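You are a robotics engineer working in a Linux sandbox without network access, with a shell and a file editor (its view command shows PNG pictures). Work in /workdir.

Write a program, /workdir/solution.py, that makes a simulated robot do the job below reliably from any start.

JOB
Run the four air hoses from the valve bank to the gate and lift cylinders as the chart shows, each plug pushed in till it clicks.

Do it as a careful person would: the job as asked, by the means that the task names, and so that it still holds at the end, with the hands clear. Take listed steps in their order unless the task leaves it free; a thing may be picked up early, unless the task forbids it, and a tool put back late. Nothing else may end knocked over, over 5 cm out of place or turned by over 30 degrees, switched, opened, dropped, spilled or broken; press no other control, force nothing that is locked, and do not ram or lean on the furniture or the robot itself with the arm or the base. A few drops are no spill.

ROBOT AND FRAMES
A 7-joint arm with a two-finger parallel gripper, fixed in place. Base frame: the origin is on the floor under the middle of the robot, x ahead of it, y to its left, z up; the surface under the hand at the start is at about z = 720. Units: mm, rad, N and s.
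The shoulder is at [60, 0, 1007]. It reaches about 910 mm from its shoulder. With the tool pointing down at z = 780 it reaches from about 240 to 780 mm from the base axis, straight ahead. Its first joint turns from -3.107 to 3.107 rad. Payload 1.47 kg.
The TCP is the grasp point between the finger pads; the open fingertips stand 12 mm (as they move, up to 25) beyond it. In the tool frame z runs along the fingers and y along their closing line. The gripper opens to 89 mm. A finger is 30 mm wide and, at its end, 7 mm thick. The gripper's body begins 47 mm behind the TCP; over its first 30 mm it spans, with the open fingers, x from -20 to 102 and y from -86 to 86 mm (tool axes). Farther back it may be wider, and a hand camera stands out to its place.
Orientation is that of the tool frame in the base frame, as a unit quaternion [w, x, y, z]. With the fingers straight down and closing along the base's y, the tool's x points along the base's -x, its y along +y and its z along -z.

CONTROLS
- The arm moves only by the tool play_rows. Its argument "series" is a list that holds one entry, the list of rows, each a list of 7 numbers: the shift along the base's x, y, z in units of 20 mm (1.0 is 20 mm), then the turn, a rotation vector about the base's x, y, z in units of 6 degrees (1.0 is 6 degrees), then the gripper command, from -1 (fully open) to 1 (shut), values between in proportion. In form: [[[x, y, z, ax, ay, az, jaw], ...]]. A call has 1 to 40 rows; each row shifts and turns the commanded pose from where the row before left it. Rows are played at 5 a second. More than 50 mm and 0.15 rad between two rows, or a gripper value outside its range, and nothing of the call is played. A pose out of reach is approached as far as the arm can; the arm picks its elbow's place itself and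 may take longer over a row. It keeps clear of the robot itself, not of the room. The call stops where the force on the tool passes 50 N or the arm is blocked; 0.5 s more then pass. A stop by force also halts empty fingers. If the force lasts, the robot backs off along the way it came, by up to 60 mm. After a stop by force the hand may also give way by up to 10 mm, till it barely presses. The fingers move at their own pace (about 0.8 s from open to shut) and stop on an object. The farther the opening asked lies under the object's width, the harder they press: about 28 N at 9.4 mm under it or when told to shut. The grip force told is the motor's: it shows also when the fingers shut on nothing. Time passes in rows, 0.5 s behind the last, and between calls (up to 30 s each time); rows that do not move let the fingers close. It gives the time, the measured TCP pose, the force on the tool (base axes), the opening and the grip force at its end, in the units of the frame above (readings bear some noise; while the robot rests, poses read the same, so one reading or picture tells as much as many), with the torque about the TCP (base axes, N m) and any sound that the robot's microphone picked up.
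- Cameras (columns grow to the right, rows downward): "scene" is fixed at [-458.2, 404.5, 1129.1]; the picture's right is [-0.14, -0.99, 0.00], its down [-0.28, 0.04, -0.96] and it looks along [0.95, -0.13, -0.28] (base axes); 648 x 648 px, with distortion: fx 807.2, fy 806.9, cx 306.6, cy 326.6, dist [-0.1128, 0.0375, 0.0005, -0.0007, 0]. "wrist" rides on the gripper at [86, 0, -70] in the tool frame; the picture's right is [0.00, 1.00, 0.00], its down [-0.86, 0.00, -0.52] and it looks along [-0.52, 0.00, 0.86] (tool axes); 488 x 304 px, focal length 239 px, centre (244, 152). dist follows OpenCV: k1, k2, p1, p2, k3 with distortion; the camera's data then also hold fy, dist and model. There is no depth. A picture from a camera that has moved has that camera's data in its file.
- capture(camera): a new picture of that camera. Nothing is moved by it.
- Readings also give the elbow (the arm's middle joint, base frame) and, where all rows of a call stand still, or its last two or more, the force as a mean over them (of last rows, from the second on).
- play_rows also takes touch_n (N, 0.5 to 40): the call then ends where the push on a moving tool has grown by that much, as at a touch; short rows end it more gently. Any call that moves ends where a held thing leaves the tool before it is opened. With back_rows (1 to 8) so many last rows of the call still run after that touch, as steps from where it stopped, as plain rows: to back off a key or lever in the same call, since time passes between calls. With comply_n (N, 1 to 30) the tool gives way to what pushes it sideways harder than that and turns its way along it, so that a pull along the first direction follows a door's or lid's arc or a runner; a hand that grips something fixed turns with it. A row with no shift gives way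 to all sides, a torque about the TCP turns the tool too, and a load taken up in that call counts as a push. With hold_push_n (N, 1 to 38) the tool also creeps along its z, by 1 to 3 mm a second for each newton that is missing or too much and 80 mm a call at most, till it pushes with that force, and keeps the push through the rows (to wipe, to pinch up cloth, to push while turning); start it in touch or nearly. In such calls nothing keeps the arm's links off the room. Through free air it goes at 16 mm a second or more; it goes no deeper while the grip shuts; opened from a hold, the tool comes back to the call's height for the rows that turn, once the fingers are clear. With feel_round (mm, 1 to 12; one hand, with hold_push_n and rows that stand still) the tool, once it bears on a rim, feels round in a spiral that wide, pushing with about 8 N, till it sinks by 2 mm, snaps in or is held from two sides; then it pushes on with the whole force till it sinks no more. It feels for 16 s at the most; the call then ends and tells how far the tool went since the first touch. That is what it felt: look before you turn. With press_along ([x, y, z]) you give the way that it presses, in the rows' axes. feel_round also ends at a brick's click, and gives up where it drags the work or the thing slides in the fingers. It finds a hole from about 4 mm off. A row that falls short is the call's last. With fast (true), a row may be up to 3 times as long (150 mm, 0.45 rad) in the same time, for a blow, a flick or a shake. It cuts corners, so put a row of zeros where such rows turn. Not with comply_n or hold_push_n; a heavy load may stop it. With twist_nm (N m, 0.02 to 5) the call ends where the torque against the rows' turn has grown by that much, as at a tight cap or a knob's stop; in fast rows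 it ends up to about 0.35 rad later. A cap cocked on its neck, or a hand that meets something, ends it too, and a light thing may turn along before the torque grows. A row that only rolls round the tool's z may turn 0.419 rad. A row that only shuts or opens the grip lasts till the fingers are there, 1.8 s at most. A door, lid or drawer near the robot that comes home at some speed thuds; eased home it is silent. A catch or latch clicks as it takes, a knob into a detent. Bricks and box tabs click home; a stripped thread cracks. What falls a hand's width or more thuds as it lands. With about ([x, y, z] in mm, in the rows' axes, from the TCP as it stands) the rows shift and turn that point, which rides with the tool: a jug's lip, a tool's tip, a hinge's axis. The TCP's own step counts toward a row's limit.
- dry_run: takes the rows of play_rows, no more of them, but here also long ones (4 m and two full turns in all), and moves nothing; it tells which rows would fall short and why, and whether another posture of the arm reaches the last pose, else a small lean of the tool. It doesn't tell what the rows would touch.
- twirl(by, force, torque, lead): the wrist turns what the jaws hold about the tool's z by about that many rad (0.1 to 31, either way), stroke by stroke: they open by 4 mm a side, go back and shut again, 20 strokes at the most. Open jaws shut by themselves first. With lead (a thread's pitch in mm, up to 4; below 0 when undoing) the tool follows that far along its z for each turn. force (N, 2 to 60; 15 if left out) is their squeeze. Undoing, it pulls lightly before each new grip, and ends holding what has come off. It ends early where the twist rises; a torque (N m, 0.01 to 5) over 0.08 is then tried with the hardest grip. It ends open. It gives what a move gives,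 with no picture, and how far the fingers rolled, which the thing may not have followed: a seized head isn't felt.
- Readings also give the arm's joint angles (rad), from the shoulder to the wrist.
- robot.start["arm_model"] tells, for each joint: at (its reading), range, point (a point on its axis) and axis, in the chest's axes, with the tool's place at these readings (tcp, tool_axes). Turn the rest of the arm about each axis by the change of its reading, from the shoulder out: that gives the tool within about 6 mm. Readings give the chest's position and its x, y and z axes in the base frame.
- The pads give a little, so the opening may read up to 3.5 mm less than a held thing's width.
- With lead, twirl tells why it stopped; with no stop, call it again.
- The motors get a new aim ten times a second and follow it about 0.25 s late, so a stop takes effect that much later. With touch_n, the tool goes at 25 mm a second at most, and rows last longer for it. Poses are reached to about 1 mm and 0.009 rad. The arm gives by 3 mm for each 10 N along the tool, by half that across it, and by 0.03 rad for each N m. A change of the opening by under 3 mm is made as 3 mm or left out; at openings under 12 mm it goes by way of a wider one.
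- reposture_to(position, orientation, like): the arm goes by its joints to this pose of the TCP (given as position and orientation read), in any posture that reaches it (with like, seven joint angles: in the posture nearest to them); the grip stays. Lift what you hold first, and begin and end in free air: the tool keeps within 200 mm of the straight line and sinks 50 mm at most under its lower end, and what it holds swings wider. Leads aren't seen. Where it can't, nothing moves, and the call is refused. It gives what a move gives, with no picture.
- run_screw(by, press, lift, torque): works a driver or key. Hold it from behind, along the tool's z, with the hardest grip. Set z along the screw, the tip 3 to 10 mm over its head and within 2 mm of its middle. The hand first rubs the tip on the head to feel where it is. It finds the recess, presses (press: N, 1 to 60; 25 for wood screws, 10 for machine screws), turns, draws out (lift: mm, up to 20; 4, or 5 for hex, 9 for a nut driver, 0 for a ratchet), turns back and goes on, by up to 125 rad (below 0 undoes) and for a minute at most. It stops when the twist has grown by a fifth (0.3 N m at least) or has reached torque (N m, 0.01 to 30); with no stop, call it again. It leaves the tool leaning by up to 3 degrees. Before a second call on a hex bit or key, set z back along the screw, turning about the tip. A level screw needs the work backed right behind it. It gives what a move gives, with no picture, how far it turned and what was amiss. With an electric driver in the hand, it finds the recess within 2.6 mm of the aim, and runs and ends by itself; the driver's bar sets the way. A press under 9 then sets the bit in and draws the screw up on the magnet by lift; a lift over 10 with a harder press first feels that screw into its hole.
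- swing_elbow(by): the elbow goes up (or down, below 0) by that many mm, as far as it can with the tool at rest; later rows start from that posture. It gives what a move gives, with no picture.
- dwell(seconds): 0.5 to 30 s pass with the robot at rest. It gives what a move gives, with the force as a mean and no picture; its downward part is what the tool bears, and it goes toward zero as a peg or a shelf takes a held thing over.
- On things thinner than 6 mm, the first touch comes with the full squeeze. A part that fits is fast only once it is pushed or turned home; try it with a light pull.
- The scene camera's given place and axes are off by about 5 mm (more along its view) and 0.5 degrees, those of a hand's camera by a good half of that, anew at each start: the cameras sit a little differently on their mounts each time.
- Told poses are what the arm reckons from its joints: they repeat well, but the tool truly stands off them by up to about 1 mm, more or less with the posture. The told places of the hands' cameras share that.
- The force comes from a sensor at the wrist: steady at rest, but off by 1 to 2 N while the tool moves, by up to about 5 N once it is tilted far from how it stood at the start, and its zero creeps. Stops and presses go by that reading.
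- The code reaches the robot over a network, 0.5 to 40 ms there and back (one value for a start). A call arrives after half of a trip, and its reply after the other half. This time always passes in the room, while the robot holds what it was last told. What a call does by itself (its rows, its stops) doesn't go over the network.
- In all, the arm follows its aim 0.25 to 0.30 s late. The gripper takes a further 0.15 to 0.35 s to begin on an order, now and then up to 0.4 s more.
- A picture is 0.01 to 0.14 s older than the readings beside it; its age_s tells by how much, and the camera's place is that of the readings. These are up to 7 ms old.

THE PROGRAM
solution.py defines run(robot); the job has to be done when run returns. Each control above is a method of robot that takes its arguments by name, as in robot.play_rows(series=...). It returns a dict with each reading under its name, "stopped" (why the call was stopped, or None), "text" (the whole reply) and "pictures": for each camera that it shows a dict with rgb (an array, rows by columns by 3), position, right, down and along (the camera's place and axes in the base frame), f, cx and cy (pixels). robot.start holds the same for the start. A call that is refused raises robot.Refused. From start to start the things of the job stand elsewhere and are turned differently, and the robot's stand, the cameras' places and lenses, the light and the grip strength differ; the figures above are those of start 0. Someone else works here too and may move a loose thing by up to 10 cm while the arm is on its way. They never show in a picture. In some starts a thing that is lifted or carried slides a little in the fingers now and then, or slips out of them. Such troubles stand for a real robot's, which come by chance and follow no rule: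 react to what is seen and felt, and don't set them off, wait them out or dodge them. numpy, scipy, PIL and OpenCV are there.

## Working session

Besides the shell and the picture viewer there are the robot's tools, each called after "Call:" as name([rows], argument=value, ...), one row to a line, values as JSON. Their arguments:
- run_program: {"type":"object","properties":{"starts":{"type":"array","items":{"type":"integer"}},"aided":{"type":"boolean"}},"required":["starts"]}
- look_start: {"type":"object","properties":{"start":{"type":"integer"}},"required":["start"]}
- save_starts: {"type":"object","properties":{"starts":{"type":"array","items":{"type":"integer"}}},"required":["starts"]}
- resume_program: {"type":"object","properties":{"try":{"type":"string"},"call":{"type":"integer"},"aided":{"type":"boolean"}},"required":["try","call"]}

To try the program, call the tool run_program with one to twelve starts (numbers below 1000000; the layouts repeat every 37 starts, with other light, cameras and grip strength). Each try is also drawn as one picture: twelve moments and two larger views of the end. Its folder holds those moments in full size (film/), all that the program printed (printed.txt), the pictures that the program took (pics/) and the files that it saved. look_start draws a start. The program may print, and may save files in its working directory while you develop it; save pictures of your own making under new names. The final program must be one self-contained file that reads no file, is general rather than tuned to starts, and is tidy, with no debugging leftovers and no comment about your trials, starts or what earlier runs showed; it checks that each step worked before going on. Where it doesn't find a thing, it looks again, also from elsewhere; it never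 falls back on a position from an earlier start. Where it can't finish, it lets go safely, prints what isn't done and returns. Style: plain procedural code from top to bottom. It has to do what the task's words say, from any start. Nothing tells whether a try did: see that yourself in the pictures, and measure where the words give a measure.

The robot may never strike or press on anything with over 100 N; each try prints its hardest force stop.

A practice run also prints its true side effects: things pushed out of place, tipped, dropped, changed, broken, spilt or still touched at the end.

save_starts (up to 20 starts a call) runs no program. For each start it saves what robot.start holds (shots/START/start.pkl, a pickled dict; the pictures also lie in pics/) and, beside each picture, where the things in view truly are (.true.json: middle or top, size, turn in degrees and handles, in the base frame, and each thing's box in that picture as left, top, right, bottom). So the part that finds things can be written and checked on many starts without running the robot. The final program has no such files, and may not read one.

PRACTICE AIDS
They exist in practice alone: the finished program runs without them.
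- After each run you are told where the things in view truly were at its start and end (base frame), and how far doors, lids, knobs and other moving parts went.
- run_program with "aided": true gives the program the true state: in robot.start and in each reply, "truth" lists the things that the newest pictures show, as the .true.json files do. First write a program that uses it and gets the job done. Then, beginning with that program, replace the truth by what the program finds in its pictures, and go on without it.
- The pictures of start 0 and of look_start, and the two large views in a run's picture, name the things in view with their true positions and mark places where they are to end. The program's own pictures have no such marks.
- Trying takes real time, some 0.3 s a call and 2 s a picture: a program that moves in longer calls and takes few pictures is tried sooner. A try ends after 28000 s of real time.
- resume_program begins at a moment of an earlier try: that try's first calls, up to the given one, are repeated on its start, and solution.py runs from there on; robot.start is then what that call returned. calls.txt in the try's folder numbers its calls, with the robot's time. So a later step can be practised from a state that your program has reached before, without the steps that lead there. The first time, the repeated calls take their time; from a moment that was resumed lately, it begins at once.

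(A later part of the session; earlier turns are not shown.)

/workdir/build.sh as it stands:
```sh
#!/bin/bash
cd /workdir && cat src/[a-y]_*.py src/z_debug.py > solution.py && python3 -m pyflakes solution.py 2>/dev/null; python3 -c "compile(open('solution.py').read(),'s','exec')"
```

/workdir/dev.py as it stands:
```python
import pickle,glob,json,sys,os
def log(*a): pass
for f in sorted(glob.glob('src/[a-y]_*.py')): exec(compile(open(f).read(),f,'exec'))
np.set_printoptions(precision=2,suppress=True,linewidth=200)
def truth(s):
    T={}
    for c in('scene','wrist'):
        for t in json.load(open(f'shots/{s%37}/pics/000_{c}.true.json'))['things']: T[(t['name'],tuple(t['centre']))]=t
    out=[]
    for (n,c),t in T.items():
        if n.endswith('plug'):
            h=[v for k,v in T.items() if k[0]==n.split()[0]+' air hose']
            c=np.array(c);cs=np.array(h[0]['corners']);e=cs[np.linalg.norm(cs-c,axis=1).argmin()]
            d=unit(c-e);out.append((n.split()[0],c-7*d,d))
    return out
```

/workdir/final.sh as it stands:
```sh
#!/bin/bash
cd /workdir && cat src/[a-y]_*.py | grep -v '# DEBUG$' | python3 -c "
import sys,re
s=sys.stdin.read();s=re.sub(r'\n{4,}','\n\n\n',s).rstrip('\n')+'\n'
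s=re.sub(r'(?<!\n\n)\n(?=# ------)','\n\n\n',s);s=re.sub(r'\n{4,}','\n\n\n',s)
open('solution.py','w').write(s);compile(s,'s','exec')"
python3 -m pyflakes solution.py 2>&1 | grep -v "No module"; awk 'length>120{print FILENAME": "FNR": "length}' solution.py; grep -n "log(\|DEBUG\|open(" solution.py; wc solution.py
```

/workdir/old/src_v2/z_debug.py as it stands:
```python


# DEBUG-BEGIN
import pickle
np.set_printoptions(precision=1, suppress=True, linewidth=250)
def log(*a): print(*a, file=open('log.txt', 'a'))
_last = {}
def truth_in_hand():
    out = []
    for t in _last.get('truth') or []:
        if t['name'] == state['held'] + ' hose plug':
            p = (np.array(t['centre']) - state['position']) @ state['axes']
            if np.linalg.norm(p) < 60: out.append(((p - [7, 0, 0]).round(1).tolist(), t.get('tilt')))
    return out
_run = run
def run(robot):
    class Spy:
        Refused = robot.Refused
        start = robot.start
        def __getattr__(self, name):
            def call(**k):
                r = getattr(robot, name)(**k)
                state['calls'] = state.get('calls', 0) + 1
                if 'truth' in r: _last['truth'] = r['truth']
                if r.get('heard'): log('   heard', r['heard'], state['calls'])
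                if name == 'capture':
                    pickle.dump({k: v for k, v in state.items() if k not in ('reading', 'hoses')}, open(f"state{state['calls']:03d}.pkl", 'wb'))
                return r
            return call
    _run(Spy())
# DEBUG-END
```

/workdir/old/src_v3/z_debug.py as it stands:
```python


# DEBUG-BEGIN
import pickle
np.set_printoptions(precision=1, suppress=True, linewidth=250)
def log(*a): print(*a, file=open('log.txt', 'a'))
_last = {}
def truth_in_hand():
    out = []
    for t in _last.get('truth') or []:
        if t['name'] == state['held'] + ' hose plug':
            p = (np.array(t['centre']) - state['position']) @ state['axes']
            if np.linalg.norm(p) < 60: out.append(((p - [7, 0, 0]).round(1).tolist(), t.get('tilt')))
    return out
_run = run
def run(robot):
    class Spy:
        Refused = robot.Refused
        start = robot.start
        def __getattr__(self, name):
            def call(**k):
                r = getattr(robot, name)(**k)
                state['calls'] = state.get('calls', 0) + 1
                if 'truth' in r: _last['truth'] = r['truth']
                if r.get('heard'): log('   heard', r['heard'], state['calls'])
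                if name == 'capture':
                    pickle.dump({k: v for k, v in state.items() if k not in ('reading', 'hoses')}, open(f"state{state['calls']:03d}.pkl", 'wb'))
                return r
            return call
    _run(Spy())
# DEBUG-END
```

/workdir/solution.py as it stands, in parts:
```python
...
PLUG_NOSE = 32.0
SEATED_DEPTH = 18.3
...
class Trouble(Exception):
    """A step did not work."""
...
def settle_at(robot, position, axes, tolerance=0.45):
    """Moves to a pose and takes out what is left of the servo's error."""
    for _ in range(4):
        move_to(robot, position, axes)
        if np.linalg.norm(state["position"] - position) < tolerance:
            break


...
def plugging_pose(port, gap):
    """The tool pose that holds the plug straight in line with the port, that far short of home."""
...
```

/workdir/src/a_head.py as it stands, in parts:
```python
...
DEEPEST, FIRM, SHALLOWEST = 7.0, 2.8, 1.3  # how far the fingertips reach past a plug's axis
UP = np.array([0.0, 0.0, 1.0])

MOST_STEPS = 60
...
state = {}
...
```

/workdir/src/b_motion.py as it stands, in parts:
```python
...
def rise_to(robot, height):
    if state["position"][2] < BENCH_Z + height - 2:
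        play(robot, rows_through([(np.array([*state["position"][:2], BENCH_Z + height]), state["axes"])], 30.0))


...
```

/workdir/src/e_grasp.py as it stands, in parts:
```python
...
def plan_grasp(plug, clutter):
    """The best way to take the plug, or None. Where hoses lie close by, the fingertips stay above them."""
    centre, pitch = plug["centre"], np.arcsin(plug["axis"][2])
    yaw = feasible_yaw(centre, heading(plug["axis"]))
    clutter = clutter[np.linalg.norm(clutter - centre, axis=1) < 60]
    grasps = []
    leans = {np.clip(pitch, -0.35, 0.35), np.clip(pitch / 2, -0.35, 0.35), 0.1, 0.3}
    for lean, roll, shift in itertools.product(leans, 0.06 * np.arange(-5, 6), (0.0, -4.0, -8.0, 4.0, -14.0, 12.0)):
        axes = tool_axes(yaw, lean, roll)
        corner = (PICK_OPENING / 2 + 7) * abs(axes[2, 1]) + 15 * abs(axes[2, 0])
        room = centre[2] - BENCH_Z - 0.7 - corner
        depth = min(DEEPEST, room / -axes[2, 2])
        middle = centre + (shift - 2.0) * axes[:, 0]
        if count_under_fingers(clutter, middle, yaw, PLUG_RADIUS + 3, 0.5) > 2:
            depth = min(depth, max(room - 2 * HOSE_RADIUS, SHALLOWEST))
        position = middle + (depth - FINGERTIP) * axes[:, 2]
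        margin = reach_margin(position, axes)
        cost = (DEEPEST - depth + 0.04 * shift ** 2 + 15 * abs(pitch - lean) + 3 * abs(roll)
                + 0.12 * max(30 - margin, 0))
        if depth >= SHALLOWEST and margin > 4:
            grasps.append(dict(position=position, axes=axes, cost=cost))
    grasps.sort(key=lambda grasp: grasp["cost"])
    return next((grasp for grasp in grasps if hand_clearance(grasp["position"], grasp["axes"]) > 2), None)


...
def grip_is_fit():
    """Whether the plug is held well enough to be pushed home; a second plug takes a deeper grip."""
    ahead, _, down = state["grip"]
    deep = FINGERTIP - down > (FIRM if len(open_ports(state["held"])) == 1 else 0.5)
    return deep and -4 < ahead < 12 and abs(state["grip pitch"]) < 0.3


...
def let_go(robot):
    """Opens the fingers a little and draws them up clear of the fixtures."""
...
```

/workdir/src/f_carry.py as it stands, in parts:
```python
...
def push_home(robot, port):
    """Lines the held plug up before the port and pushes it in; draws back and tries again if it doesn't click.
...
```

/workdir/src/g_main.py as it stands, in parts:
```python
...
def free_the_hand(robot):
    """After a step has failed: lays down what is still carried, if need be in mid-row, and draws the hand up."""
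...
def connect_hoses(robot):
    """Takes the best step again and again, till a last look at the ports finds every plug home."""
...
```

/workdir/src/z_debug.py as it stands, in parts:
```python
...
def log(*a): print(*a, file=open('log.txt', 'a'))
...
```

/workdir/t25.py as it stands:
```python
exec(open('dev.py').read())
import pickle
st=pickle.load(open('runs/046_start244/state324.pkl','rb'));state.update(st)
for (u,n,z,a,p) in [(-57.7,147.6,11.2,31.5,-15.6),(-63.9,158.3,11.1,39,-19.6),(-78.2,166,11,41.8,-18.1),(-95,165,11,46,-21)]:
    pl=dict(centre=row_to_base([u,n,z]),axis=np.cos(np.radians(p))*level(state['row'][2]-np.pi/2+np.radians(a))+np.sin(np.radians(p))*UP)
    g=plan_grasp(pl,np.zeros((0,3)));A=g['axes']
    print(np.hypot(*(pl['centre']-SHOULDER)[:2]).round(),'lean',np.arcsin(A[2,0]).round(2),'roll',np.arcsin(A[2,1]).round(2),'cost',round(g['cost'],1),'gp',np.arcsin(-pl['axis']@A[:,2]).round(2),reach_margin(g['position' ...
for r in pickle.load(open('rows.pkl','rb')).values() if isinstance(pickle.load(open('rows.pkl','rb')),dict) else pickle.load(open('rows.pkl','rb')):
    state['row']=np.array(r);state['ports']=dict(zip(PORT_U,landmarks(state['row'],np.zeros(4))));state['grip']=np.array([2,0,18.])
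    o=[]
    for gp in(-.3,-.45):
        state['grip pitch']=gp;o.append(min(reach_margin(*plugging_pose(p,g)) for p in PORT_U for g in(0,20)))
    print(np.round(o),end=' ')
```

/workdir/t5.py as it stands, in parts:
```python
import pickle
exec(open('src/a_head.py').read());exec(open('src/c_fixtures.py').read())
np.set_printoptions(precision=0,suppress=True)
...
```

```bash
cd /workdir && python3 - <<'EOF'
p='src/e_grasp.py';s=open(p).read()
old='''    leans = {np.clip(pitch, -0.35, 0.35), np.clip(pitch / 2, -0.35, 0.35), 0.1, 0.3}
'''
new='''    leans = (*np.clip([pitch, pitch + MOST_GRIP_PITCH - 0.03], -0.35, 0.35), 0.1, 0.3)
'''
assert old in s; s=s.replace(old,new)
old='''                + 0.12 * max(30 - margin, 0))
'''
new='''                + 0.12 * max(30 - margin, 0) + 4 * (abs(pitch - lean) > MOST_GRIP_PITCH))
'''
assert old in s; s=s.replace(old,new)
old='''abs(state["grip pitch"]) < 0.3
'''
new='''abs(state["grip pitch"]) < MOST_GRIP_PITCH
'''
assert old in s; s=s.replace(old,new)
open(p,'w').write(s)
p='src/a_head.py';s=open(p).read()
old='''UP = np.array([0.0, 0.0, 1.0])
'''
new='''MOST_GRIP_PITCH = 0.3  # how far a plug may tilt between the fingers and still be put in
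UP = np.array([0.0, 0.0, 1.0])
'''
assert old in s; s=s.replace(old,new)
open(p,'w').write(s)
EOF
python3 t25.py | head -4; grep -n "STRESS" src/z_debug.py; diff <(cat src/[a-y]_*.py src/z_debug.py) solution.py | head -80
```

```text
682.0 lean -0.0 roll 0.0 cost 4.1 gp -0.27 33.0
690.0 lean -0.07 roll -0.12 cost 4.7 gp -0.27 27.0
694.0 lean -0.05 roll -0.12 cost 4.6 gp -0.27 28.0
689.0 lean -0.1 roll -0.12 cost 5.8 gp -0.27 20.0
8:STRESS = False
24:                if STRESS and name == 'play_rows' and state.get('held') and len(k) == 1 and len(k['series'][0]) >= 10 and state['jaw'] == 1:
69d68
< MOST_GRIP_PITCH = 0.3  # how far a plug may tilt between the fingers and still be put in
768,769c767,768
<     leans = (*np.clip([pitch, pitch + MOST_GRIP_PITCH - 0.03], -0.35, 0.35), 0.1, 0.3)
<     for lean, roll, shift in itertools.product(leans, 0.06 * np.arange(-5, 6), (0.0, -4.0, -8.0, 4.0, -14.0, 12.0)):
---
>     for lean, roll, shift in itertools.product((np.clip(pitch, -0.35, 0.35), 0.1, 0.3), 0.06 * np.arange(-5, 6),
>                                                (0.0, -4.0, -8.0, 4.0, -14.0, 12.0)):
780c779
<                 + 0.12 * max(30 - margin, 0) + 4 * (abs(pitch - lean) > MOST_GRIP_PITCH))
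---
>                 + 0.12 * max(30 - margin, 0))
903c902
<     return deep and -4 < ahead < 12 and abs(state["grip pitch"]) < MOST_GRIP_PITCH
---
>     return deep and -4 < ahead < 12 and abs(state["grip pitch"]) < 0.3
1006,1007c1005
<     ahead, n = np.mgrid[-60:121:10, 0:61:5]
<     u = ahead if np.cos(angle) > 0 else -ahead
---
>     u, n = np.mgrid[-120:61:10, 0:61:5]
1108,1111c1106
<     """Lines the held plug up before the port and pushes it in; draws back and tries again if it doesn't click.
< 
<     A plug that goes in twice without a click is left in the port, to be gripped anew there.
<     """
---
>     """Lines the held plug up before the port and pushes it in; draws back and tries again if it doesn't click."""
1118,1120d1112
<         if attempt and gap_left(port) < 6:
<             move_to(robot, state["position"] - 3.0 * level(state["row"][2]))
<             break
1360,1361c1352
<                 angle = 0.0 if angle < 2.0 else np.pi
<                 put_down(robot, np.array([u + 60.0 * np.cos(angle), n]), angle)
---
>                 put_down(robot, np.array([u, n]), 0.0 if angle < 2.0 else np.pi)
1447a1439,1446
> 
> _push_home, _n = push_home, dict(p=0)
> def push_home(robot, port):
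>     _n['p'] += 1
>     if _n['p'] in (3, 8):
>         settle_at(robot, *plugging_pose(port, PLUG_NOSE - SEATED_DEPTH + (1.0 if _n['p'] != 8 else 4.0)))
>         log('   heard DROPPED AT', port); set_opening(robot, 26); close_fingers(robot)
>     return _push_home(robot, port)
```

```bash
cd /workdir && cat res.py; ls runs/046_start238 | head -80 | tr '\n' ' '; grep -n "===" runs/046_start238/log.txt | head -14
```

```text
# res.py run call bodyfile : solution.py that restores the state saved at that capture call and runs body(robot)
import sys,pickle,glob,base64
run,call,body=sys.argv[1],int(sys.argv[2]),sys.argv[3]
f=[f for f in sorted(glob.glob(f'{run}/state*.pkl')) if int(f[-7:-4])<=call][-1]
st=pickle.load(open(f,'rb'));st['calls']=call
src=''.join(open(g).read() for g in sorted(glob.glob('src/[a-y]_*.py')))
src+=f'''

def run(robot):
    import base64,pickle
    state.clear();state.update(pickle.loads(base64.b64decode({base64.b64encode(pickle.dumps(st))!r})))
    state.setdefault("hoses",{{c:np.zeros((0,3)) for c in CHART}})
    note_reading(robot.dwell(seconds=.5))
'''+''.join('    '+l for l in open(body))+open('src/z_debug.py').read()
open('solution.py','w').write(src);compile(src,'s','exec');print(f)
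calls.txt film film.png log.txt pics printed.txt solution.py state002.pkl state004.pkl state006.pkl state008.pkl state010.pkl state013.pkl state015.pkl state017.pkl state019.pkl state021.pkl state023.pkl state028.pkl state039.pkl state041.pkl state043.pkl state045.pkl state047.pkl state053.pkl state069.pkl state071.pkl state073.pkl state075.pkl state077.pkl state079.pkl state084.pkl state100.pkl state1000.pkl state1002.pkl state1004.pkl state1006.pkl state1008.pkl state1010.pkl state1014.pkl state1016.pkl state1018.pkl state102.pkl state1020.pkl state1022.pkl state1025.pkl state1027.pkl state1029.pkl state1031.pkl state1033.pkl state1035.pkl state1037.pkl state1039.pkl state104.pkl state1041.pkl state1043.pkl state1045.pkl state1048.pkl state1050.pkl state1052.pkl state1054.pkl state1056.pkl state1058.pkl state106.pkl state1062.pkl state1064.pkl state1066.pkl state1068.pkl state1070.pkl state1073.pkl state1075.pkl state1077.pkl state1079.pkl state108.pkl state1081.pkl state1083.pkl state1085.pkl state1087.pkl state1089.pkl state1091.pkl 3:=== draw green 37.3 19
9:=== connect blue 72.0 43
18:=== connect blue 121.7 75
27:=== connect green 165.7 106
36:=== draw green 219.9 142
43:=== connect green 260.5 168
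52:=== connect green 306.6 199
62:=== draw yellow 358.8 238
69:=== connect yellow 408.0 269
75:=== lay_out yellow 443.9 294
83:=== connect yellow 512.9 329
104:=== pull_clear yellow 647.6 399
111:=== pull_clear yellow 679.0 426
115:=== draw red 693.6 439
```

```bash
cd /workdir && sed -n 325,366p runs/046_start238/calls.txt | cut -c1-130; sed -n 83,104p runs/046_start238/log.txt | cut -c1-200; cat b3.txt
```

```text
325 509.1 s capture
326 510.9 s play_rows
327 510.9 s capture
328 512.9 s play_rows
329 512.9 s capture
330 517.0 s play_rows
331 517.0 s capture
332 519.2 s play_rows
333 519.2 s capture
334 521.4 s play_rows
335 521.4 s dry_run
336 524.7 s play_rows
337 525.5 s play_rows
338 525.5 s capture
339 528.1 s play_rows
340 529.8 s play_rows
341 532.2 s play_rows
342 540.8 s play_rows
343 541.5 s play_rows
344 542.4 s play_rows
345 543.1 s play_rows
346 543.8 s play_rows
347 544.5 s play_rows
348 547.1 s play_rows
349 551.4 s play_rows
350 557.1 s play_rows
351 558.6 s play_rows
352 559.5 s play_rows
353 560.2 s play_rows
354 562.9 s play_rows
355 569.9 s play_rows
356 575.1 s play_rows
357 576.6 s play_rows
358 577.5 s play_rows
359 578.2 s play_rows
360 578.9 s play_rows
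361 579.6 s play_rows
362 582.9 s play_rows
363 597.5 s play_rows
364 601.5 s play_rows
365 603.2 s play_rows
366 604.3 s play_rows
=== connect yellow 512.9 329
close yellow [-56.7 146.9   9.6] [29.1 -9.4] 0.96
hover [-1.2  0.   0. ] 1.3 0.95
grip [ 1.7 -0.4 23.3] 16.1 [0.2, -0.2, 0.3]
   push valve 3 13.5 [ 5.6 -0.5 -0.1] [0.1 0.2 0.2] None 16.1
   push valve 3 7.1 [15.6 -0.2 -4.7] [-0.9  0.8  0.9] None 16.1
   push valve 3 1.5 [22.  -0.3 -3. ] [-1.4  0.4  0.5] None 16.1
   push valve 3 12.4 [7.  0.2 0.9] [-0.4 -0.1  0.2] None 16.1
   push valve 3 4.9 [17.3  0.7  2.1] [-0.5  0.8 -0.3] None 16.1
   push valve 3 3.4 [20.   0.9  2.7] [-0.8  0.3 -0.5] None 16.1
   push valve 3 10.3 [ 9.1  0.4 -0.4] [-1.1  0.2 -0.1] None 16.1
   push valve 3 1.8 [22.1  0.2  0. ] [-1.   0.6  0.7] None 16.1
   push valve 3 1.8 [22.1  0.3 -0.1] [-4.6 -0.6 -1.1] None 16.1
TROUBLE the yellow plug did not click into valve 3 603.2 365 None [ 23.8 -38.5  64.8] [ 0.8  0.5 -0.3  1.9  0.1  0.9 -0.4]
   put down -86.52865977421799 -66.0
   heard thud, thud, thud 372
   gap valve 3 [ 0.1 -3.2 -0. ] 0.0
   reset [ 0.4  0.3  0.   1.6 -0.   1.3 -0.3] [ 0.4  0.2  0.   1.8  0.   1.2 -0.3]
steps [(90, 'y', 'pull_clear', None), (160, 'r', 'pull_clear', None)]
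steps [(90, 'y', 'pull_clear', None), (115, 'r', 'draw', [-284.0, 211.0]), (139, 'r', 'lay_out', [-284.0, 211.0]), (140, 'r', 'lay_out', [208.0, 116.0])]
steps [(90, 'y', 'pull_clear', None), (115, 'r', 'draw', [-284.0, 211.0]), (139, 'r', 'lay_out', [-284.0, 211.0]), (140, 'r', 'lay_out', [208.0, 116.0])]
=== pull_clear yellow 647.6 399

def run(robot):
    state.clear();state.update(jaw=-1.0,mount=np.zeros(6),grip=np.array([2,0,17.5]),held='x');note_reading(robot.start)
    c=[row_from_buttons(c) for c in robot.start['pictures'].values()];c=[r for r in c if r is not None]
    state['row']=c[0]
    for z,ang in ((30,np.pi),(150,np.pi),(150,0),(230,np.pi)):
      for n in (150,60,0,-45,-70,-95,-120):
            ax=tool_axes(state['row'][2]-np.pi/2+ang)
            try:
                travel_to(robot,*tilted_outward(row_to_base([-100,n,max(z,170)]),ax,state['grip']));straighten_arm(robot)
            except Trouble as e:
                log('T',n,z,ang,e);continue
            us=np.arange(-100,-600,-20)
            rows=rows_through([tilted_outward(row_to_base([u,n,z]),ax,state['grip']) for u in us],400)
            r=robot.dry_run(series=[rows[:40]])
            t=r.get('would fall short')
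            out=''
            if z==150:
                play(robot,rows[:21]);out=f"{base_to_row(state['position']).round()} {np.round(state['reading']['joint angles'],1)}"
            log(z,round(ang,1),n,t and us[int(t.split()[1].strip(','))-1],t and t.split(':')[1][:30],out)
```

```bash
cd /workdir && cat > b4.txt <<'EOF'
state.update(held='yellow',jaw=1.0,grip=np.array([1.7,0,23.3]));state['grip pitch']=-np.arcsin(state['axes'][2,0])
state['unchecked'].append('valve 3')
try:
    push_home(robot,'valve 3');let_go(robot)
except Trouble as t:
    log('TROUBLE',t);free_the_hand(robot)
connect_hoses(robot)
rise_to(robot,250.0);print(sorted(state['done']))
EOF
python3 res.py runs/046_start238 347 b4.txt
```

```text
runs/046_start238/state338.pkl
```

Call:
resume_program(try="046_start238", call=347)

```text
start 238: the program ran to its end; ended at 772 s after 154 calls; force stops 0; side effects: none; picture: runs/047_start238/film.png
truly, at the start (base frame, mm): red air hose middle [620.0, 383.0, 724.0]; red hose plug middle [474.0, 596.0, 728.0], turned 178.0 degrees; red hose plug middle [765.0, 170.0, 728.0], turned -171.0 degrees; blue air hose middle [358.0, 221.0, 724.0]; blue hose plug middle [201.0, 426.0, 728.0], turned 66.0 degrees; blue hose plug middle [515.0, 17.0, 728.0], turned -153.0 degrees; yellow air hose middle [711.0, 317.0, 724.0]; yellow hose plug middle [547.0, 516.0, 728.0], turned -158.0 degrees; yellow hose plug middle [875.0, 118.0, 728.0], turned 147.0 degrees; green air hose middle [471.0, 201.0, 724.0]; green hose plug middle [272.0, 365.0, 728.0], turned 143.0 degrees; green hose plug middle [671.0, 37.0, 728.0], turned -149.0 degrees
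truly, at the end (base frame, mm): red air hose middle [324.0, 251.0, 740.0]; red hose plug middle [374.0, 388.0, 762.0], turned 137.0 degrees; red hose plug middle [467.0, 295.0, 762.0], turned 135.0 degrees; blue air hose middle [529.0, 75.0, 743.0]; blue hose plug middle [499.0, 263.0, 762.0], turned -44.0 degrees; blue hose plug middle [720.0, 42.0, 762.0], turned -53.0 degrees; yellow air hose middle [342.0, 266.0, 740.0]; yellow hose plug middle [311.0, 452.0, 762.0], turned 137.0 degrees; yellow hose plug middle [532.0, 230.0, 762.0], turned 135.0 degrees; green air hose middle [510.0, 67.0, 739.0]; green hose plug middle [564.0, 198.0, 762.0], turned -49.0 degrees; green hose plug middle [657.0, 105.0, 762.0], turned -62.0 degrees
['gate A', 'gate B', 'lift A', 'lift B', 'valve 1', 'valve 2', 'valve 3', 'valve 4']
```

```bash
cd /workdir && head -30 runs/047_start238/log.txt | cut -c1-220
```

```text
   push valve 3 13.1 [ 6.6  0.4 -0.2] [-6.   1.5 -8.6] None 16.1
   push valve 3 7.0 [12.6  3.2 -0.1] [-1.4  0.9  0.2] None 16.1
   heard snap 354
   push valve 3 -0.2 [20.7  3.2  1. ] [-0.8  0.8  0.1] snap 16.1
   gap valve 3 [ 0.  0. -0.] 0.93
steps [(10, 'y', 'connect', [-383.0, -107.0]), (70, 'y', 'start_over', None), (160, 'r', 'pull_clear', None)]
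=== connect yellow 571.5 366
close yellow [-379.3 -109.3    5.6] [162.8  -6.5] 0.87
hover [-0.1 -0.   0. ] -0.1 0.86
grip [ 1.5 -0.1 17.5] 15.6 [0.2, 0.0, 0.0]
   push gate A 10.5 [ 9.3  0.2 -0.2] [-1.5  0.6  0. ] None 15.6
   heard snap 382
   push gate A -0.7 [21.4 -0.2 -2.2] [-1.7  0.5  0.5] snap 15.6
   gap gate A [ 0.2  0.3 -0. ] 0.93
steps [(160, 'r', 'pull_clear', None)]
steps [(115, 'r', 'draw', [-284.0, 211.0]), (139, 'r', 'lay_out', [-284.0, 211.0]), (140, 'r', 'lay_out', [208.0, 116.0]), (160, 'r', 'pull_clear', [-284.0, 211.0])]
=== draw red 618.7 400
close red [-281.1  210.4    6.1] [161.2  -5.2] 0.97
hover [ 0.1 -0.5 -0.1] 0.0 0.92
grip [ 2.1  0.2 20. ] 15.6 [0.2, -0.1, 0.1]
   put down -490.0 -80.0
steps [(65, 'r', 'lay_out', [-501.0, -81.0]), (90, 'r', 'pull_clear', [-501.0, -81.0])]
   reset [ 0.3  0.3  0.   1.6 -0.   1.3 -0.5] [ 0.2  0.2  0.   1.8 -0.   1.1 -0.5]
steps [(31, 'r', 'connect', [-51.0, 116.0]), (39, 'r', 'connect', [-51.0, 116.0]), (65, 'r', 'lay_out', [-501.0, -81.0]), (66, 'r', 'lay_out', [-51.0, 116.0])]
=== connect red 670.0 434
close red [-52.4 115.2  10.9] [ 22.7 -18.3] 0.94
hover [-0.  0.  0.] -1.1 0.89
grip [ 1.4  0.1 19.1] 15.6 [-0.1, 0.2, 0.2]
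   push valve 1 12.1 [ 7.6  0.9 -0.2] [-1.2  1.8  0.7] None 15.6
   heard snap 455
```

```bash
cd /workdir && ./build.sh && cat >> solution.py <<'EOF'

_push_home, _n = push_home, dict(p=0)
def push_home(robot, port):
    _n['p'] += 1
    k = int(state['row'][0]) % 3
    if _n['p'] in (2 + k, 9 - k):
        log('   heard WEAK', port)
        class Weak:
            Refused = robot.Refused
            def __getattr__(self, name):
                def call(**o):
                    if 'hold_push_n' in o: o['hold_push_n'] = 9
                    if o.get('touch_n', 0) > 20: o['touch_n'] = 3
                    return getattr(robot, name)(**o)
                return call
        return _push_home(Weak(), port)
    if _n['p'] == (5, 7, 1)[k] or _n['p'] == (7, 6, 6)[k] + 2:
        log('   heard GIVEUP', port)
        settle_at(robot, *plugging_pose(port, PLUG_NOSE - SEATED_DEPTH + 6.0))
        raise Trouble('made up')
    return _push_home(robot, port)
EOF
python3 -c "compile(open('solution.py').read(),'s','exec')"
```

```text
(no output)
```

Call:
run_program(starts=[238,244,296,299,302,308,311,314])

```text
start 238: the program ran to its end; ended at 938 s after 588 calls; force stops 0; side effects: none; picture: runs/048_start238/film.png
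truly, at the start (base frame, mm): red air hose middle [620.0, 383.0, 724.0]; red hose plug middle [474.0, 596.0, 728.0], turned 178.0 degrees; red hose plug middle [765.0, 170.0, 728.0], turned -171.0 degrees; blue air hose middle [358.0, 221.0, 724.0]; blue hose plug middle [201.0, 426.0, 728.0], turned 66.0 degrees; blue hose plug middle [515.0, 17.0, 728.0], turned -153.0 degrees; yellow air hose middle [711.0, 317.0, 724.0]; yellow hose plug middle [547.0, 516.0, 728.0], turned -158.0 degrees; yellow hose plug middle [875.0, 118.0, 728.0], turned 147.0 degrees; green air hose middle [471.0, 201.0, 724.0]; green hose plug middle [272.0, 365.0, 728.0], turned 143.0 degrees; green hose plug middle [671.0, 37.0, 728.0], turned -149.0 degrees
truly, at the end (base frame, mm): red air hose middle [325.0, 250.0, 739.0]; red hose plug middle [374.0, 388.0, 762.0], turned 132.0 degrees; red hose plug middle [467.0, 295.0, 762.0], turned 135.0 degrees; blue air hose middle [529.0, 75.0, 743.0]; blue hose plug middle [499.0, 263.0, 762.0], turned -41.0 degrees; blue hose plug middle [720.0, 42.0, 762.0], turned -59.0 degrees; yellow air hose middle [341.0, 266.0, 740.0]; yellow hose plug middle [311.0, 451.0, 762.0], turned 137.0 degrees; yellow hose plug middle [532.0, 230.0, 762.0], turned 135.0 degrees; green air hose middle [510.0, 66.0, 739.0]; green hose plug middle [564.0, 198.0, 762.0], turned -39.0 degrees; green hose plug middle [657.0, 105.0, 762.0], turned 143.0 degrees
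Looking again: the blue plug did not click into valve 2.
Looking again: something is in the way of the yellow plug.
Looking again: something is in the way of the yellow plug.
Looking again: made up.
Looking again: the red plug did not click into gate B.
All eight plugs are home.

start 244: the program ran to its end; ended at 877 s after 527 calls; force stops 0; side effects: none; picture: runs/048_start244/film.png
truly, at the start (base frame, mm): red air hose middle [677.0, 284.0, 724.0]; red hose plug middle [495.0, 462.0, 728.0], turned 75.0 degrees; red hose plug middle [898.0, 157.0, 728.0], turned -119.0 degrees; blue air hose middle [588.0, 56.0, 724.0]; blue hose plug middle [422.0, 253.0, 728.0], turned 68.0 degrees; blue hose plug middle [755.0, -141.0, 728.0], turned -150.0 degrees; yellow air hose middle [751.0, 212.0, 726.0]; yellow hose plug middle [593.0, 417.0, 728.0], turned -139.0 degrees; yellow hose plug middle [904.0, 5.0, 728.0], turned 38.0 degrees; green air hose middle [531.0, 39.0, 724.0]; green hose plug middle [353.0, 226.0, 728.0], turned 138.0 degrees; green hose plug middle [709.0, -148.0, 728.0], turned -156.0 degrees; hose chart middle [831.0, 394.0, 853.0], turned -43.0 degrees
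truly, at the end (base frame, mm): red air hose middle [395.0, 179.0, 742.0]; red hose plug middle [445.0, 318.0, 762.0], turned -45.0 degrees; red hose plug middle [537.0, 225.0, 762.0], turned -45.0 degrees; blue air hose middle [600.0, 4.0, 742.0]; blue hose plug middle [570.0, 192.0, 762.0], turned -44.0 degrees; blue hose plug middle [791.0, -29.0, 762.0], turned -46.0 degrees; yellow air hose middle [413.0, 194.0, 740.0]; yellow hose plug middle [381.0, 381.0, 762.0], turned 134.0 degrees; yellow hose plug middle [602.0, 160.0, 762.0], turned 136.0 degrees; green air hose middle [580.0, -4.0, 739.0]; green hose plug middle [635.0, 127.0, 762.0], turned -49.0 degrees; green hose plug middle [727.0, 35.0, 761.0], turned -117.0 degrees
Looking again: made up.
Looking again: the green plug did not click into lift A.
Looking again: the yellow plug did not click into gate A.
Looking again: made up.
All eight plugs are home.

start 296: the program ran to its end; ended at 891 s after 546 calls; force stops 0; side effects: none; picture: runs/048_start296/film.png
truly, at the start (base frame, mm): red air hose middle [640.0, 273.0, 724.0]; red hose plug middle [438.0, 433.0, 728.0], turned -165.0 degrees; red hose plug middle [843.0, 113.0, 728.0], turned -154.0 degrees; blue air hose middle [360.0, 244.0, 727.0]; blue hose plug middle [209.0, 450.0, 728.0], turned 11.0 degrees; blue hose plug middle [527.0, 48.0, 728.0], turned -141.0 degrees; yellow air hose middle [647.0, 361.0, 724.0]; yellow hose plug middle [453.0, 531.0, 728.0], turned -148.0 degrees; yellow hose plug middle [841.0, 191.0, 728.0], turned 156.0 degrees; green air hose middle [409.0, 198.0, 725.0]; green hose plug middle [225.0, 377.0, 728.0], turned 47.0 degrees; green hose plug middle [602.0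, 27.0, 728.0], turned -131.0 degrees
truly, at the end (base frame, mm): red air hose middle [288.0, 217.0, 739.0]; red hose plug middle [339.0, 353.0, 762.0], turned -47.0 degrees; red hose plug middle [431.0, 260.0, 762.0], turned 138.0 degrees; blue air hose middle [494.0, 40.0, 743.0]; blue hose plug middle [464.0, 227.0, 762.0], turned 135.0 degrees; blue hose plug middle [685.0, 6.0, 762.0], turned 135.0 degrees; yellow air hose middle [304.0, 228.0, 748.0]; yellow hose plug middle [275.0, 416.0, 762.0], turned -47.0 degrees; yellow hose plug middle [496.0, 195.0, 762.0], turned -47.0 degrees; green air hose middle [477.0, 28.0, 739.0]; green hose plug middle [529.0, 163.0, 762.0], turned -49.0 degrees; green hose plug middle [622.0, 70.0, 762.0], turned -47.0 degrees
Looking again: made up.
Looking again: the green plug did not click into lift A.
Looking again: the red plug did not click into valve 1.
Looking again: made up.
All eight plugs are home.

start 299: the program ran to its end; ended at 978 s after 622 calls; force stops 0; side effects: none; picture: runs/048_start299/film.png
truly, at the start (base frame, mm): red air hose middle [690.0, 144.0, 724.0]; red hose plug middle [511.0, 330.0, 728.0], turned -178.0 degrees; red hose plug middle [883.0, -27.0, 728.0], turned -135.0 degrees; blue air hose middle [416.0, 179.0, 725.0]; blue hose plug middle [264.0, 385.0, 728.0], turned 43.0 degrees; blue hose plug middle [514.0, -55.0, 728.0], turned -151.0 degrees; yellow air hose middle [648.0, 173.0, 727.0]; yellow hose plug middle [547.0, 398.0, 728.0], turned -138.0 degrees; yellow hose plug middle [630.0, -71.0, 735.0], turned -14.0 degrees; green air hose middle [476.0, 54.0, 724.0]; green hose plug middle [285.0, 225.0, 728.0], turned 73.0 degrees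; green hose plug middle [666.0, -118.0, 728.0], turned 51.0 degrees
truly, at the end (base frame, mm): red air hose middle [358.0, 146.0, 740.0]; red hose plug middle [409.0, 282.0, 762.0], turned -47.0 degrees; red hose plug middle [502.0, 189.0, 762.0], turned -45.0 degrees; blue air hose middle [566.0, -31.0, 744.0]; blue hose plug middle [535.0, 157.0, 762.0], turned 135.0 degrees; blue hose plug middle [756.0, -64.0, 762.0], turned 134.0 degrees; yellow air hose middle [376.0, 160.0, 740.0]; yellow hose plug middle [346.0, 346.0, 762.0], turned 121.0 degrees; yellow hose plug middle [567.0, 124.0, 762.0], turned 135.0 degrees; green air hose middle [548.0, -42.0, 740.0]; green hose plug middle [600.0, 92.0, 762.0], turned -50.0 degrees; green hose plug middle [692.0, -1.0, 762.0], turned 166.0 degrees
Looking again: made up.
Looking again: something is in the way of the green plug.
Looking again: the green plug did not click into lift A.
Looking again: the yellow plug did not click into gate A.
Looking again: made up.
All eight plugs are home.

start 302: the program ran to its end; ended at 903 s after 559 calls; force stops 0; side effects: none; picture: runs/048_start302/film.png
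truly, at the start (base frame, mm): red air hose middle [520.0, -142.0, 724.0]; red hose plug middle [529.0, 116.0, 728.0], turned 141.0 degrees; red hose plug middle [511.0, -399.0, 728.0], turned 153.0 degrees; blue air hose middle [286.0, -210.0, 726.0]; blue hose plug middle [241.0, 42.0, 729.0], turned -150.0 degrees; blue hose plug middle [374.0, -451.0, 728.0], turned 22.0 degrees; yellow air hose middle [582.0, -182.0, 724.0]; yellow hose plug middle [570.0, 76.0, 728.0], turned 166.0 degrees; yellow hose plug middle [595.0, -440.0, 728.0], turned 110.0 degrees; green air hose middle [314.0, -304.0, 724.0]; green hose plug middle [350.0, -48.0, 728.0], turned 51.0 degrees; green hose plug middle [281.0, -560.0, 728.0], turned 164.0 degrees
truly, at the end (base frame, mm): red air hose middle [257.0, -100.0, 739.0]; red hose plug middle [389.0, -40.0, 762.0], turned 87.0 degrees; red hose plug middle [389.0, -171.0, 762.0], turned 92.0 degrees; blue air hose middle [278.0, -375.0, 746.0]; blue hose plug middle [389.0, -217.0, 762.0], turned 91.0 degrees; blue hose plug middle [389.0, -530.0, 762.0], turned 86.0 degrees; yellow air hose middle [277.0, -103.0, 749.0]; yellow hose plug middle [389.0, 50.0, 762.0], turned 95.0 degrees; yellow hose plug middle [389.0, -263.0, 762.0], turned 91.0 degrees; green air hose middle [258.0, -363.0, 739.0]; green hose plug middle [389.0, -309.0, 762.0], turned -82.0 degrees; green hose plug middle [389.0, -440.0, 762.0], turned 108.0 degrees
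Looking again: the green plug did not click into lift A.
Looking again: made up.
Looking again: the yellow plug did not click into valve 3.
All eight plugs are home.

start 308: the program ran to its end; ended at 818 s after 523 calls; force stops 0; side effects: none; picture: runs/048_start308/film.png
truly, at the start (base frame, mm): red air hose middle [571.0, 298.0, 724.0]; red hose plug middle [391.0, 484.0, 728.0], turned -172.0 degrees; red hose plug middle [750.0, 113.0, 728.0], turned -161.0 degrees; blue air hose middle [458.0, 19.0, 724.0]; blue hose plug middle [282.0, 208.0, 728.0], turned 70.0 degrees; blue hose plug middle [634.0, -169.0, 728.0], turned -148.0 degrees; yellow air hose middle [627.0, 382.0, 724.0]; yellow hose plug middle [456.0, 575.0, 728.0], turned -156.0 degrees; yellow hose plug middle [797.0, 188.0, 728.0], turned 149.0 degrees; green air hose middle [488.0, 61.0, 724.0]; green hose plug middle [313.0, 251.0, 728.0], turned 137.0 degrees; green hose plug middle [663.0, -128.0, 728.0], turned -157.0 degrees; hose chart middle [736.0, 445.0, 853.0], turned -44.0 degrees
truly, at the end (base frame, mm): red air hose middle [289.0, 216.0, 739.0]; red hose plug middle [339.0, 353.0, 762.0], turned 134.0 degrees; red hose plug middle [431.0, 260.0, 762.0], turned 137.0 degrees; blue air hose middle [494.0, 39.0, 743.0]; blue hose plug middle [464.0, 227.0, 762.0], turned -42.0 degrees; blue hose plug middle [685.0, 6.0, 762.0], turned -48.0 degrees; yellow air hose middle [305.0, 228.0, 748.0]; yellow hose plug middle [275.0, 416.0, 762.0], turned -150.0 degrees; yellow hose plug middle [496.0, 195.0, 762.0], turned 140.0 degrees; green air hose middle [474.0, 32.0, 739.0]; green hose plug middle [529.0, 163.0, 762.0], turned -50.0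 degrees; green hose plug middle [621.0, 70.0, 762.0], turned 153.0 degrees
Looking again: the green plug did not click into lift A.
Looking again: made up.
Looking again: the red plug did not click into gate B.
All eight plugs are home.

start 311: the program ran to its end; ended at 829 s after 508 calls; force stops 0; side effects: none; picture: runs/048_start311/film.png
truly, at the start (base frame, mm): red air hose middle [597.0, 369.0, 724.0]; red hose plug middle [424.0, 560.0, 728.0], turned -174.0 degrees; red hose plug middle [770.0, 177.0, 728.0], turned -163.0 degrees; blue air hose middle [538.0, 161.0, 724.0]; blue hose plug middle [351.0, 339.0, 728.0], turned 74.0 degrees; blue hose plug middle [725.0, -17.0, 728.0], turned -144.0 degrees; yellow air hose middle [660.0, 385.0, 724.0]; yellow hose plug middle [500.0, 587.0, 728.0], turned -159.0 degrees; yellow hose plug middle [821.0, 183.0, 728.0], turned 146.0 degrees; green air hose middle [534.0, 88.0, 724.0]; green hose plug middle [336.0, 253.0, 728.0], turned 144.0 degrees; green hose plug middle [732.0, -78.0, 728.0], turned -149.0 degrees
truly, at the end (base frame, mm): red air hose middle [358.0, 218.0, 739.0]; red hose plug middle [409.0, 353.0, 762.0], turned 134.0 degrees; red hose plug middle [502.0, 260.0, 762.0], turned 136.0 degrees; blue air hose middle [565.0, 39.0, 743.0]; blue hose plug middle [535.0, 227.0, 762.0], turned 132.0 degrees; blue hose plug middle [756.0, 6.0, 762.0], turned 136.0 degrees; yellow air hose middle [380.0, 226.0, 752.0]; yellow hose plug middle [346.0, 416.0, 762.0], turned 135.0 degrees; yellow hose plug middle [567.0, 195.0, 762.0], turned 135.0 degrees; green air hose middle [547.0, 29.0, 738.0]; green hose plug middle [599.0, 162.0, 761.0], turned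 -35.0 degrees; green hose plug middle [692.0, 70.0, 762.0], turned 148.0 degrees
Looking again: made up.
Looking again: the green plug did not click into lift A.
Looking again: the red plug did not click into gate B.
Looking again: made up.
All eight plugs are home.

start 314: the program ran to its end; ended at 804 s after 506 calls; force stops 0; side effects: none; picture: runs/048_start314/film.png
truly, at the start (base frame, mm): red air hose middle [495.0, -192.0, 724.0]; red hose plug middle [504.0, 66.0, 728.0], turned 141.0 degrees; red hose plug middle [485.0, -450.0, 728.0], turned 152.0 degrees; blue air hose middle [245.0, -56.0, 724.0]; blue hose plug middle [230.0, 202.0, 728.0], turned 31.0 degrees; blue hose plug middle [260.0, -313.0, 728.0], turned 173.0 degrees; yellow air hose middle [594.0, -219.0, 724.0]; yellow hose plug middle [560.0, 37.0, 728.0], turned 170.0 degrees; yellow hose plug middle [627.0, -475.0, 728.0], turned 115.0 degrees; green air hose middle [329.0, -192.0, 724.0]; green hose plug middle [340.0, 66.0, 728.0], turned 92.0 degrees; green hose plug middle [318.0, -450.0, 728.0], turned 158.0 degrees; hose chart middle [725.0, -205.0, 853.0], turned -81.0 degrees
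truly, at the end (base frame, mm): red air hose middle [257.0, 0.0, 739.0]; red hose plug middle [389.0, 60.0, 762.0], turned -89.0 degrees; red hose plug middle [389.0, -71.0, 762.0], turned -96.0 degrees; blue air hose middle [278.0, -271.0, 739.0]; blue hose plug middle [389.0, -117.0, 762.0], turned -90.0 degrees; blue hose plug middle [389.0, -430.0, 762.0], turned -122.0 degrees; yellow air hose middle [277.0, -4.0, 748.0]; yellow hose plug middle [389.0, 150.0, 762.0], turned -95.0 degrees; yellow hose plug middle [389.0, -163.0, 762.0], turned 93.0 degrees; green air hose middle [257.0, -281.0, 744.0]; green hose plug middle [389.0, -209.0, 762.0], turned 90.0 degrees; green hose plug middle [389.0, -340.0, 762.0], turned 90.0 degrees
Looking again: the blue plug did not click into valve 2.
Looking again: made up.
Looking again: the yellow plug did not click into gate A.
All eight plugs are home.
```

```bash
cd /workdir && ./final.sh && cp solution.py old/final_v2.py && python3 chartmove.py 048; cat body9.py | head -60; ls runs | grep -E "start(9|46|83|120|157)$"
```

```text
456:        patch = -60 * np.log(sample(rgb[..., 1] + rgb[..., 2], pixels) + 30)
540:    logs = np.log(cv2.GaussianBlur(rgb.astype(np.float32), (0, 0), 0.5) + 10)
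 1390  7841 63118 solution.py
048_start238 294 shift mm: median 0.4  80% 0.7
048_start244 230 shift mm: median 0.3  80% 0.7
048_start296 330 shift mm: median 0.3  80% 0.6
048_start299 265 shift mm: median 0.3  80% 0.6
048_start302 371 shift mm: median 0.2  80% 0.5
048_start308 298 shift mm: median 0.2  80% 0.6
048_start311 236 shift mm: median 0.4  80% 0.9
048_start314 232 shift mm: median 0.3  80% 0.8
centre = row_to_base([210, 276, 8])
yaw = state["row"][2] - np.pi / 2 + np.radians(70)
axes = tool_axes(yaw, 0.62)
position = centre - 7 * UP + 13 * axes[:, 0] - FINGERTIP * axes[:, 2]
state["jaw"] = jaw_command(50)
travel_to(robot, row_to_base([0, 0, 250]), axes)
travel_to(robot, row_to_base([230, 100, 200]), axes)
travel_to(robot, position - 60 * axes[:, 2] + 40 * UP, axes)
log(lower_to(robot, position - 30 * axes[:, 2], axes, 5.0), state["reading"]["stopped"])
log(lower_to(robot, position, axes), state["reading"]["stopped"])
log(close_fingers(robot))
state["grip"] = (centre - state["position"]) @ state["axes"]
state["held"] = "yellow"
for st in ([205, 230, 20, 0.8], [190, 180, 40, 0.4], [170, 130, 60, 0.0], [150, 80, 80, -0.3], [140, 30, 80, -0.6], [140, -10, 80, -0.6], [140, -40, 70, -0.6], [140, -70, 60, -0.6], [140, -100, 50, -0.6], [140, -130, 40, -0.6], [140, -160, 30, -0.6]):
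    try:
        glide(robot, st)
    except Trouble as t:
        log(t)
    f = np.array(state["reading"]["wrist_force"])
    log(held_station(), state["reading"]["width"], f)
    robot.capture(camera="scene")
    if np.linalg.norm(f) > 25: break
let_go(robot)
look_down_on(robot, row_to_base([0, 130, 0]), 400, state["row"][2], 0.4)
009_start9
020_start9
022_start9
023_start9
024_start9
025_start9
026_start9
027_start9
029_start46
030_start9
031_start9
032_start9
033_start9
037_start157
```

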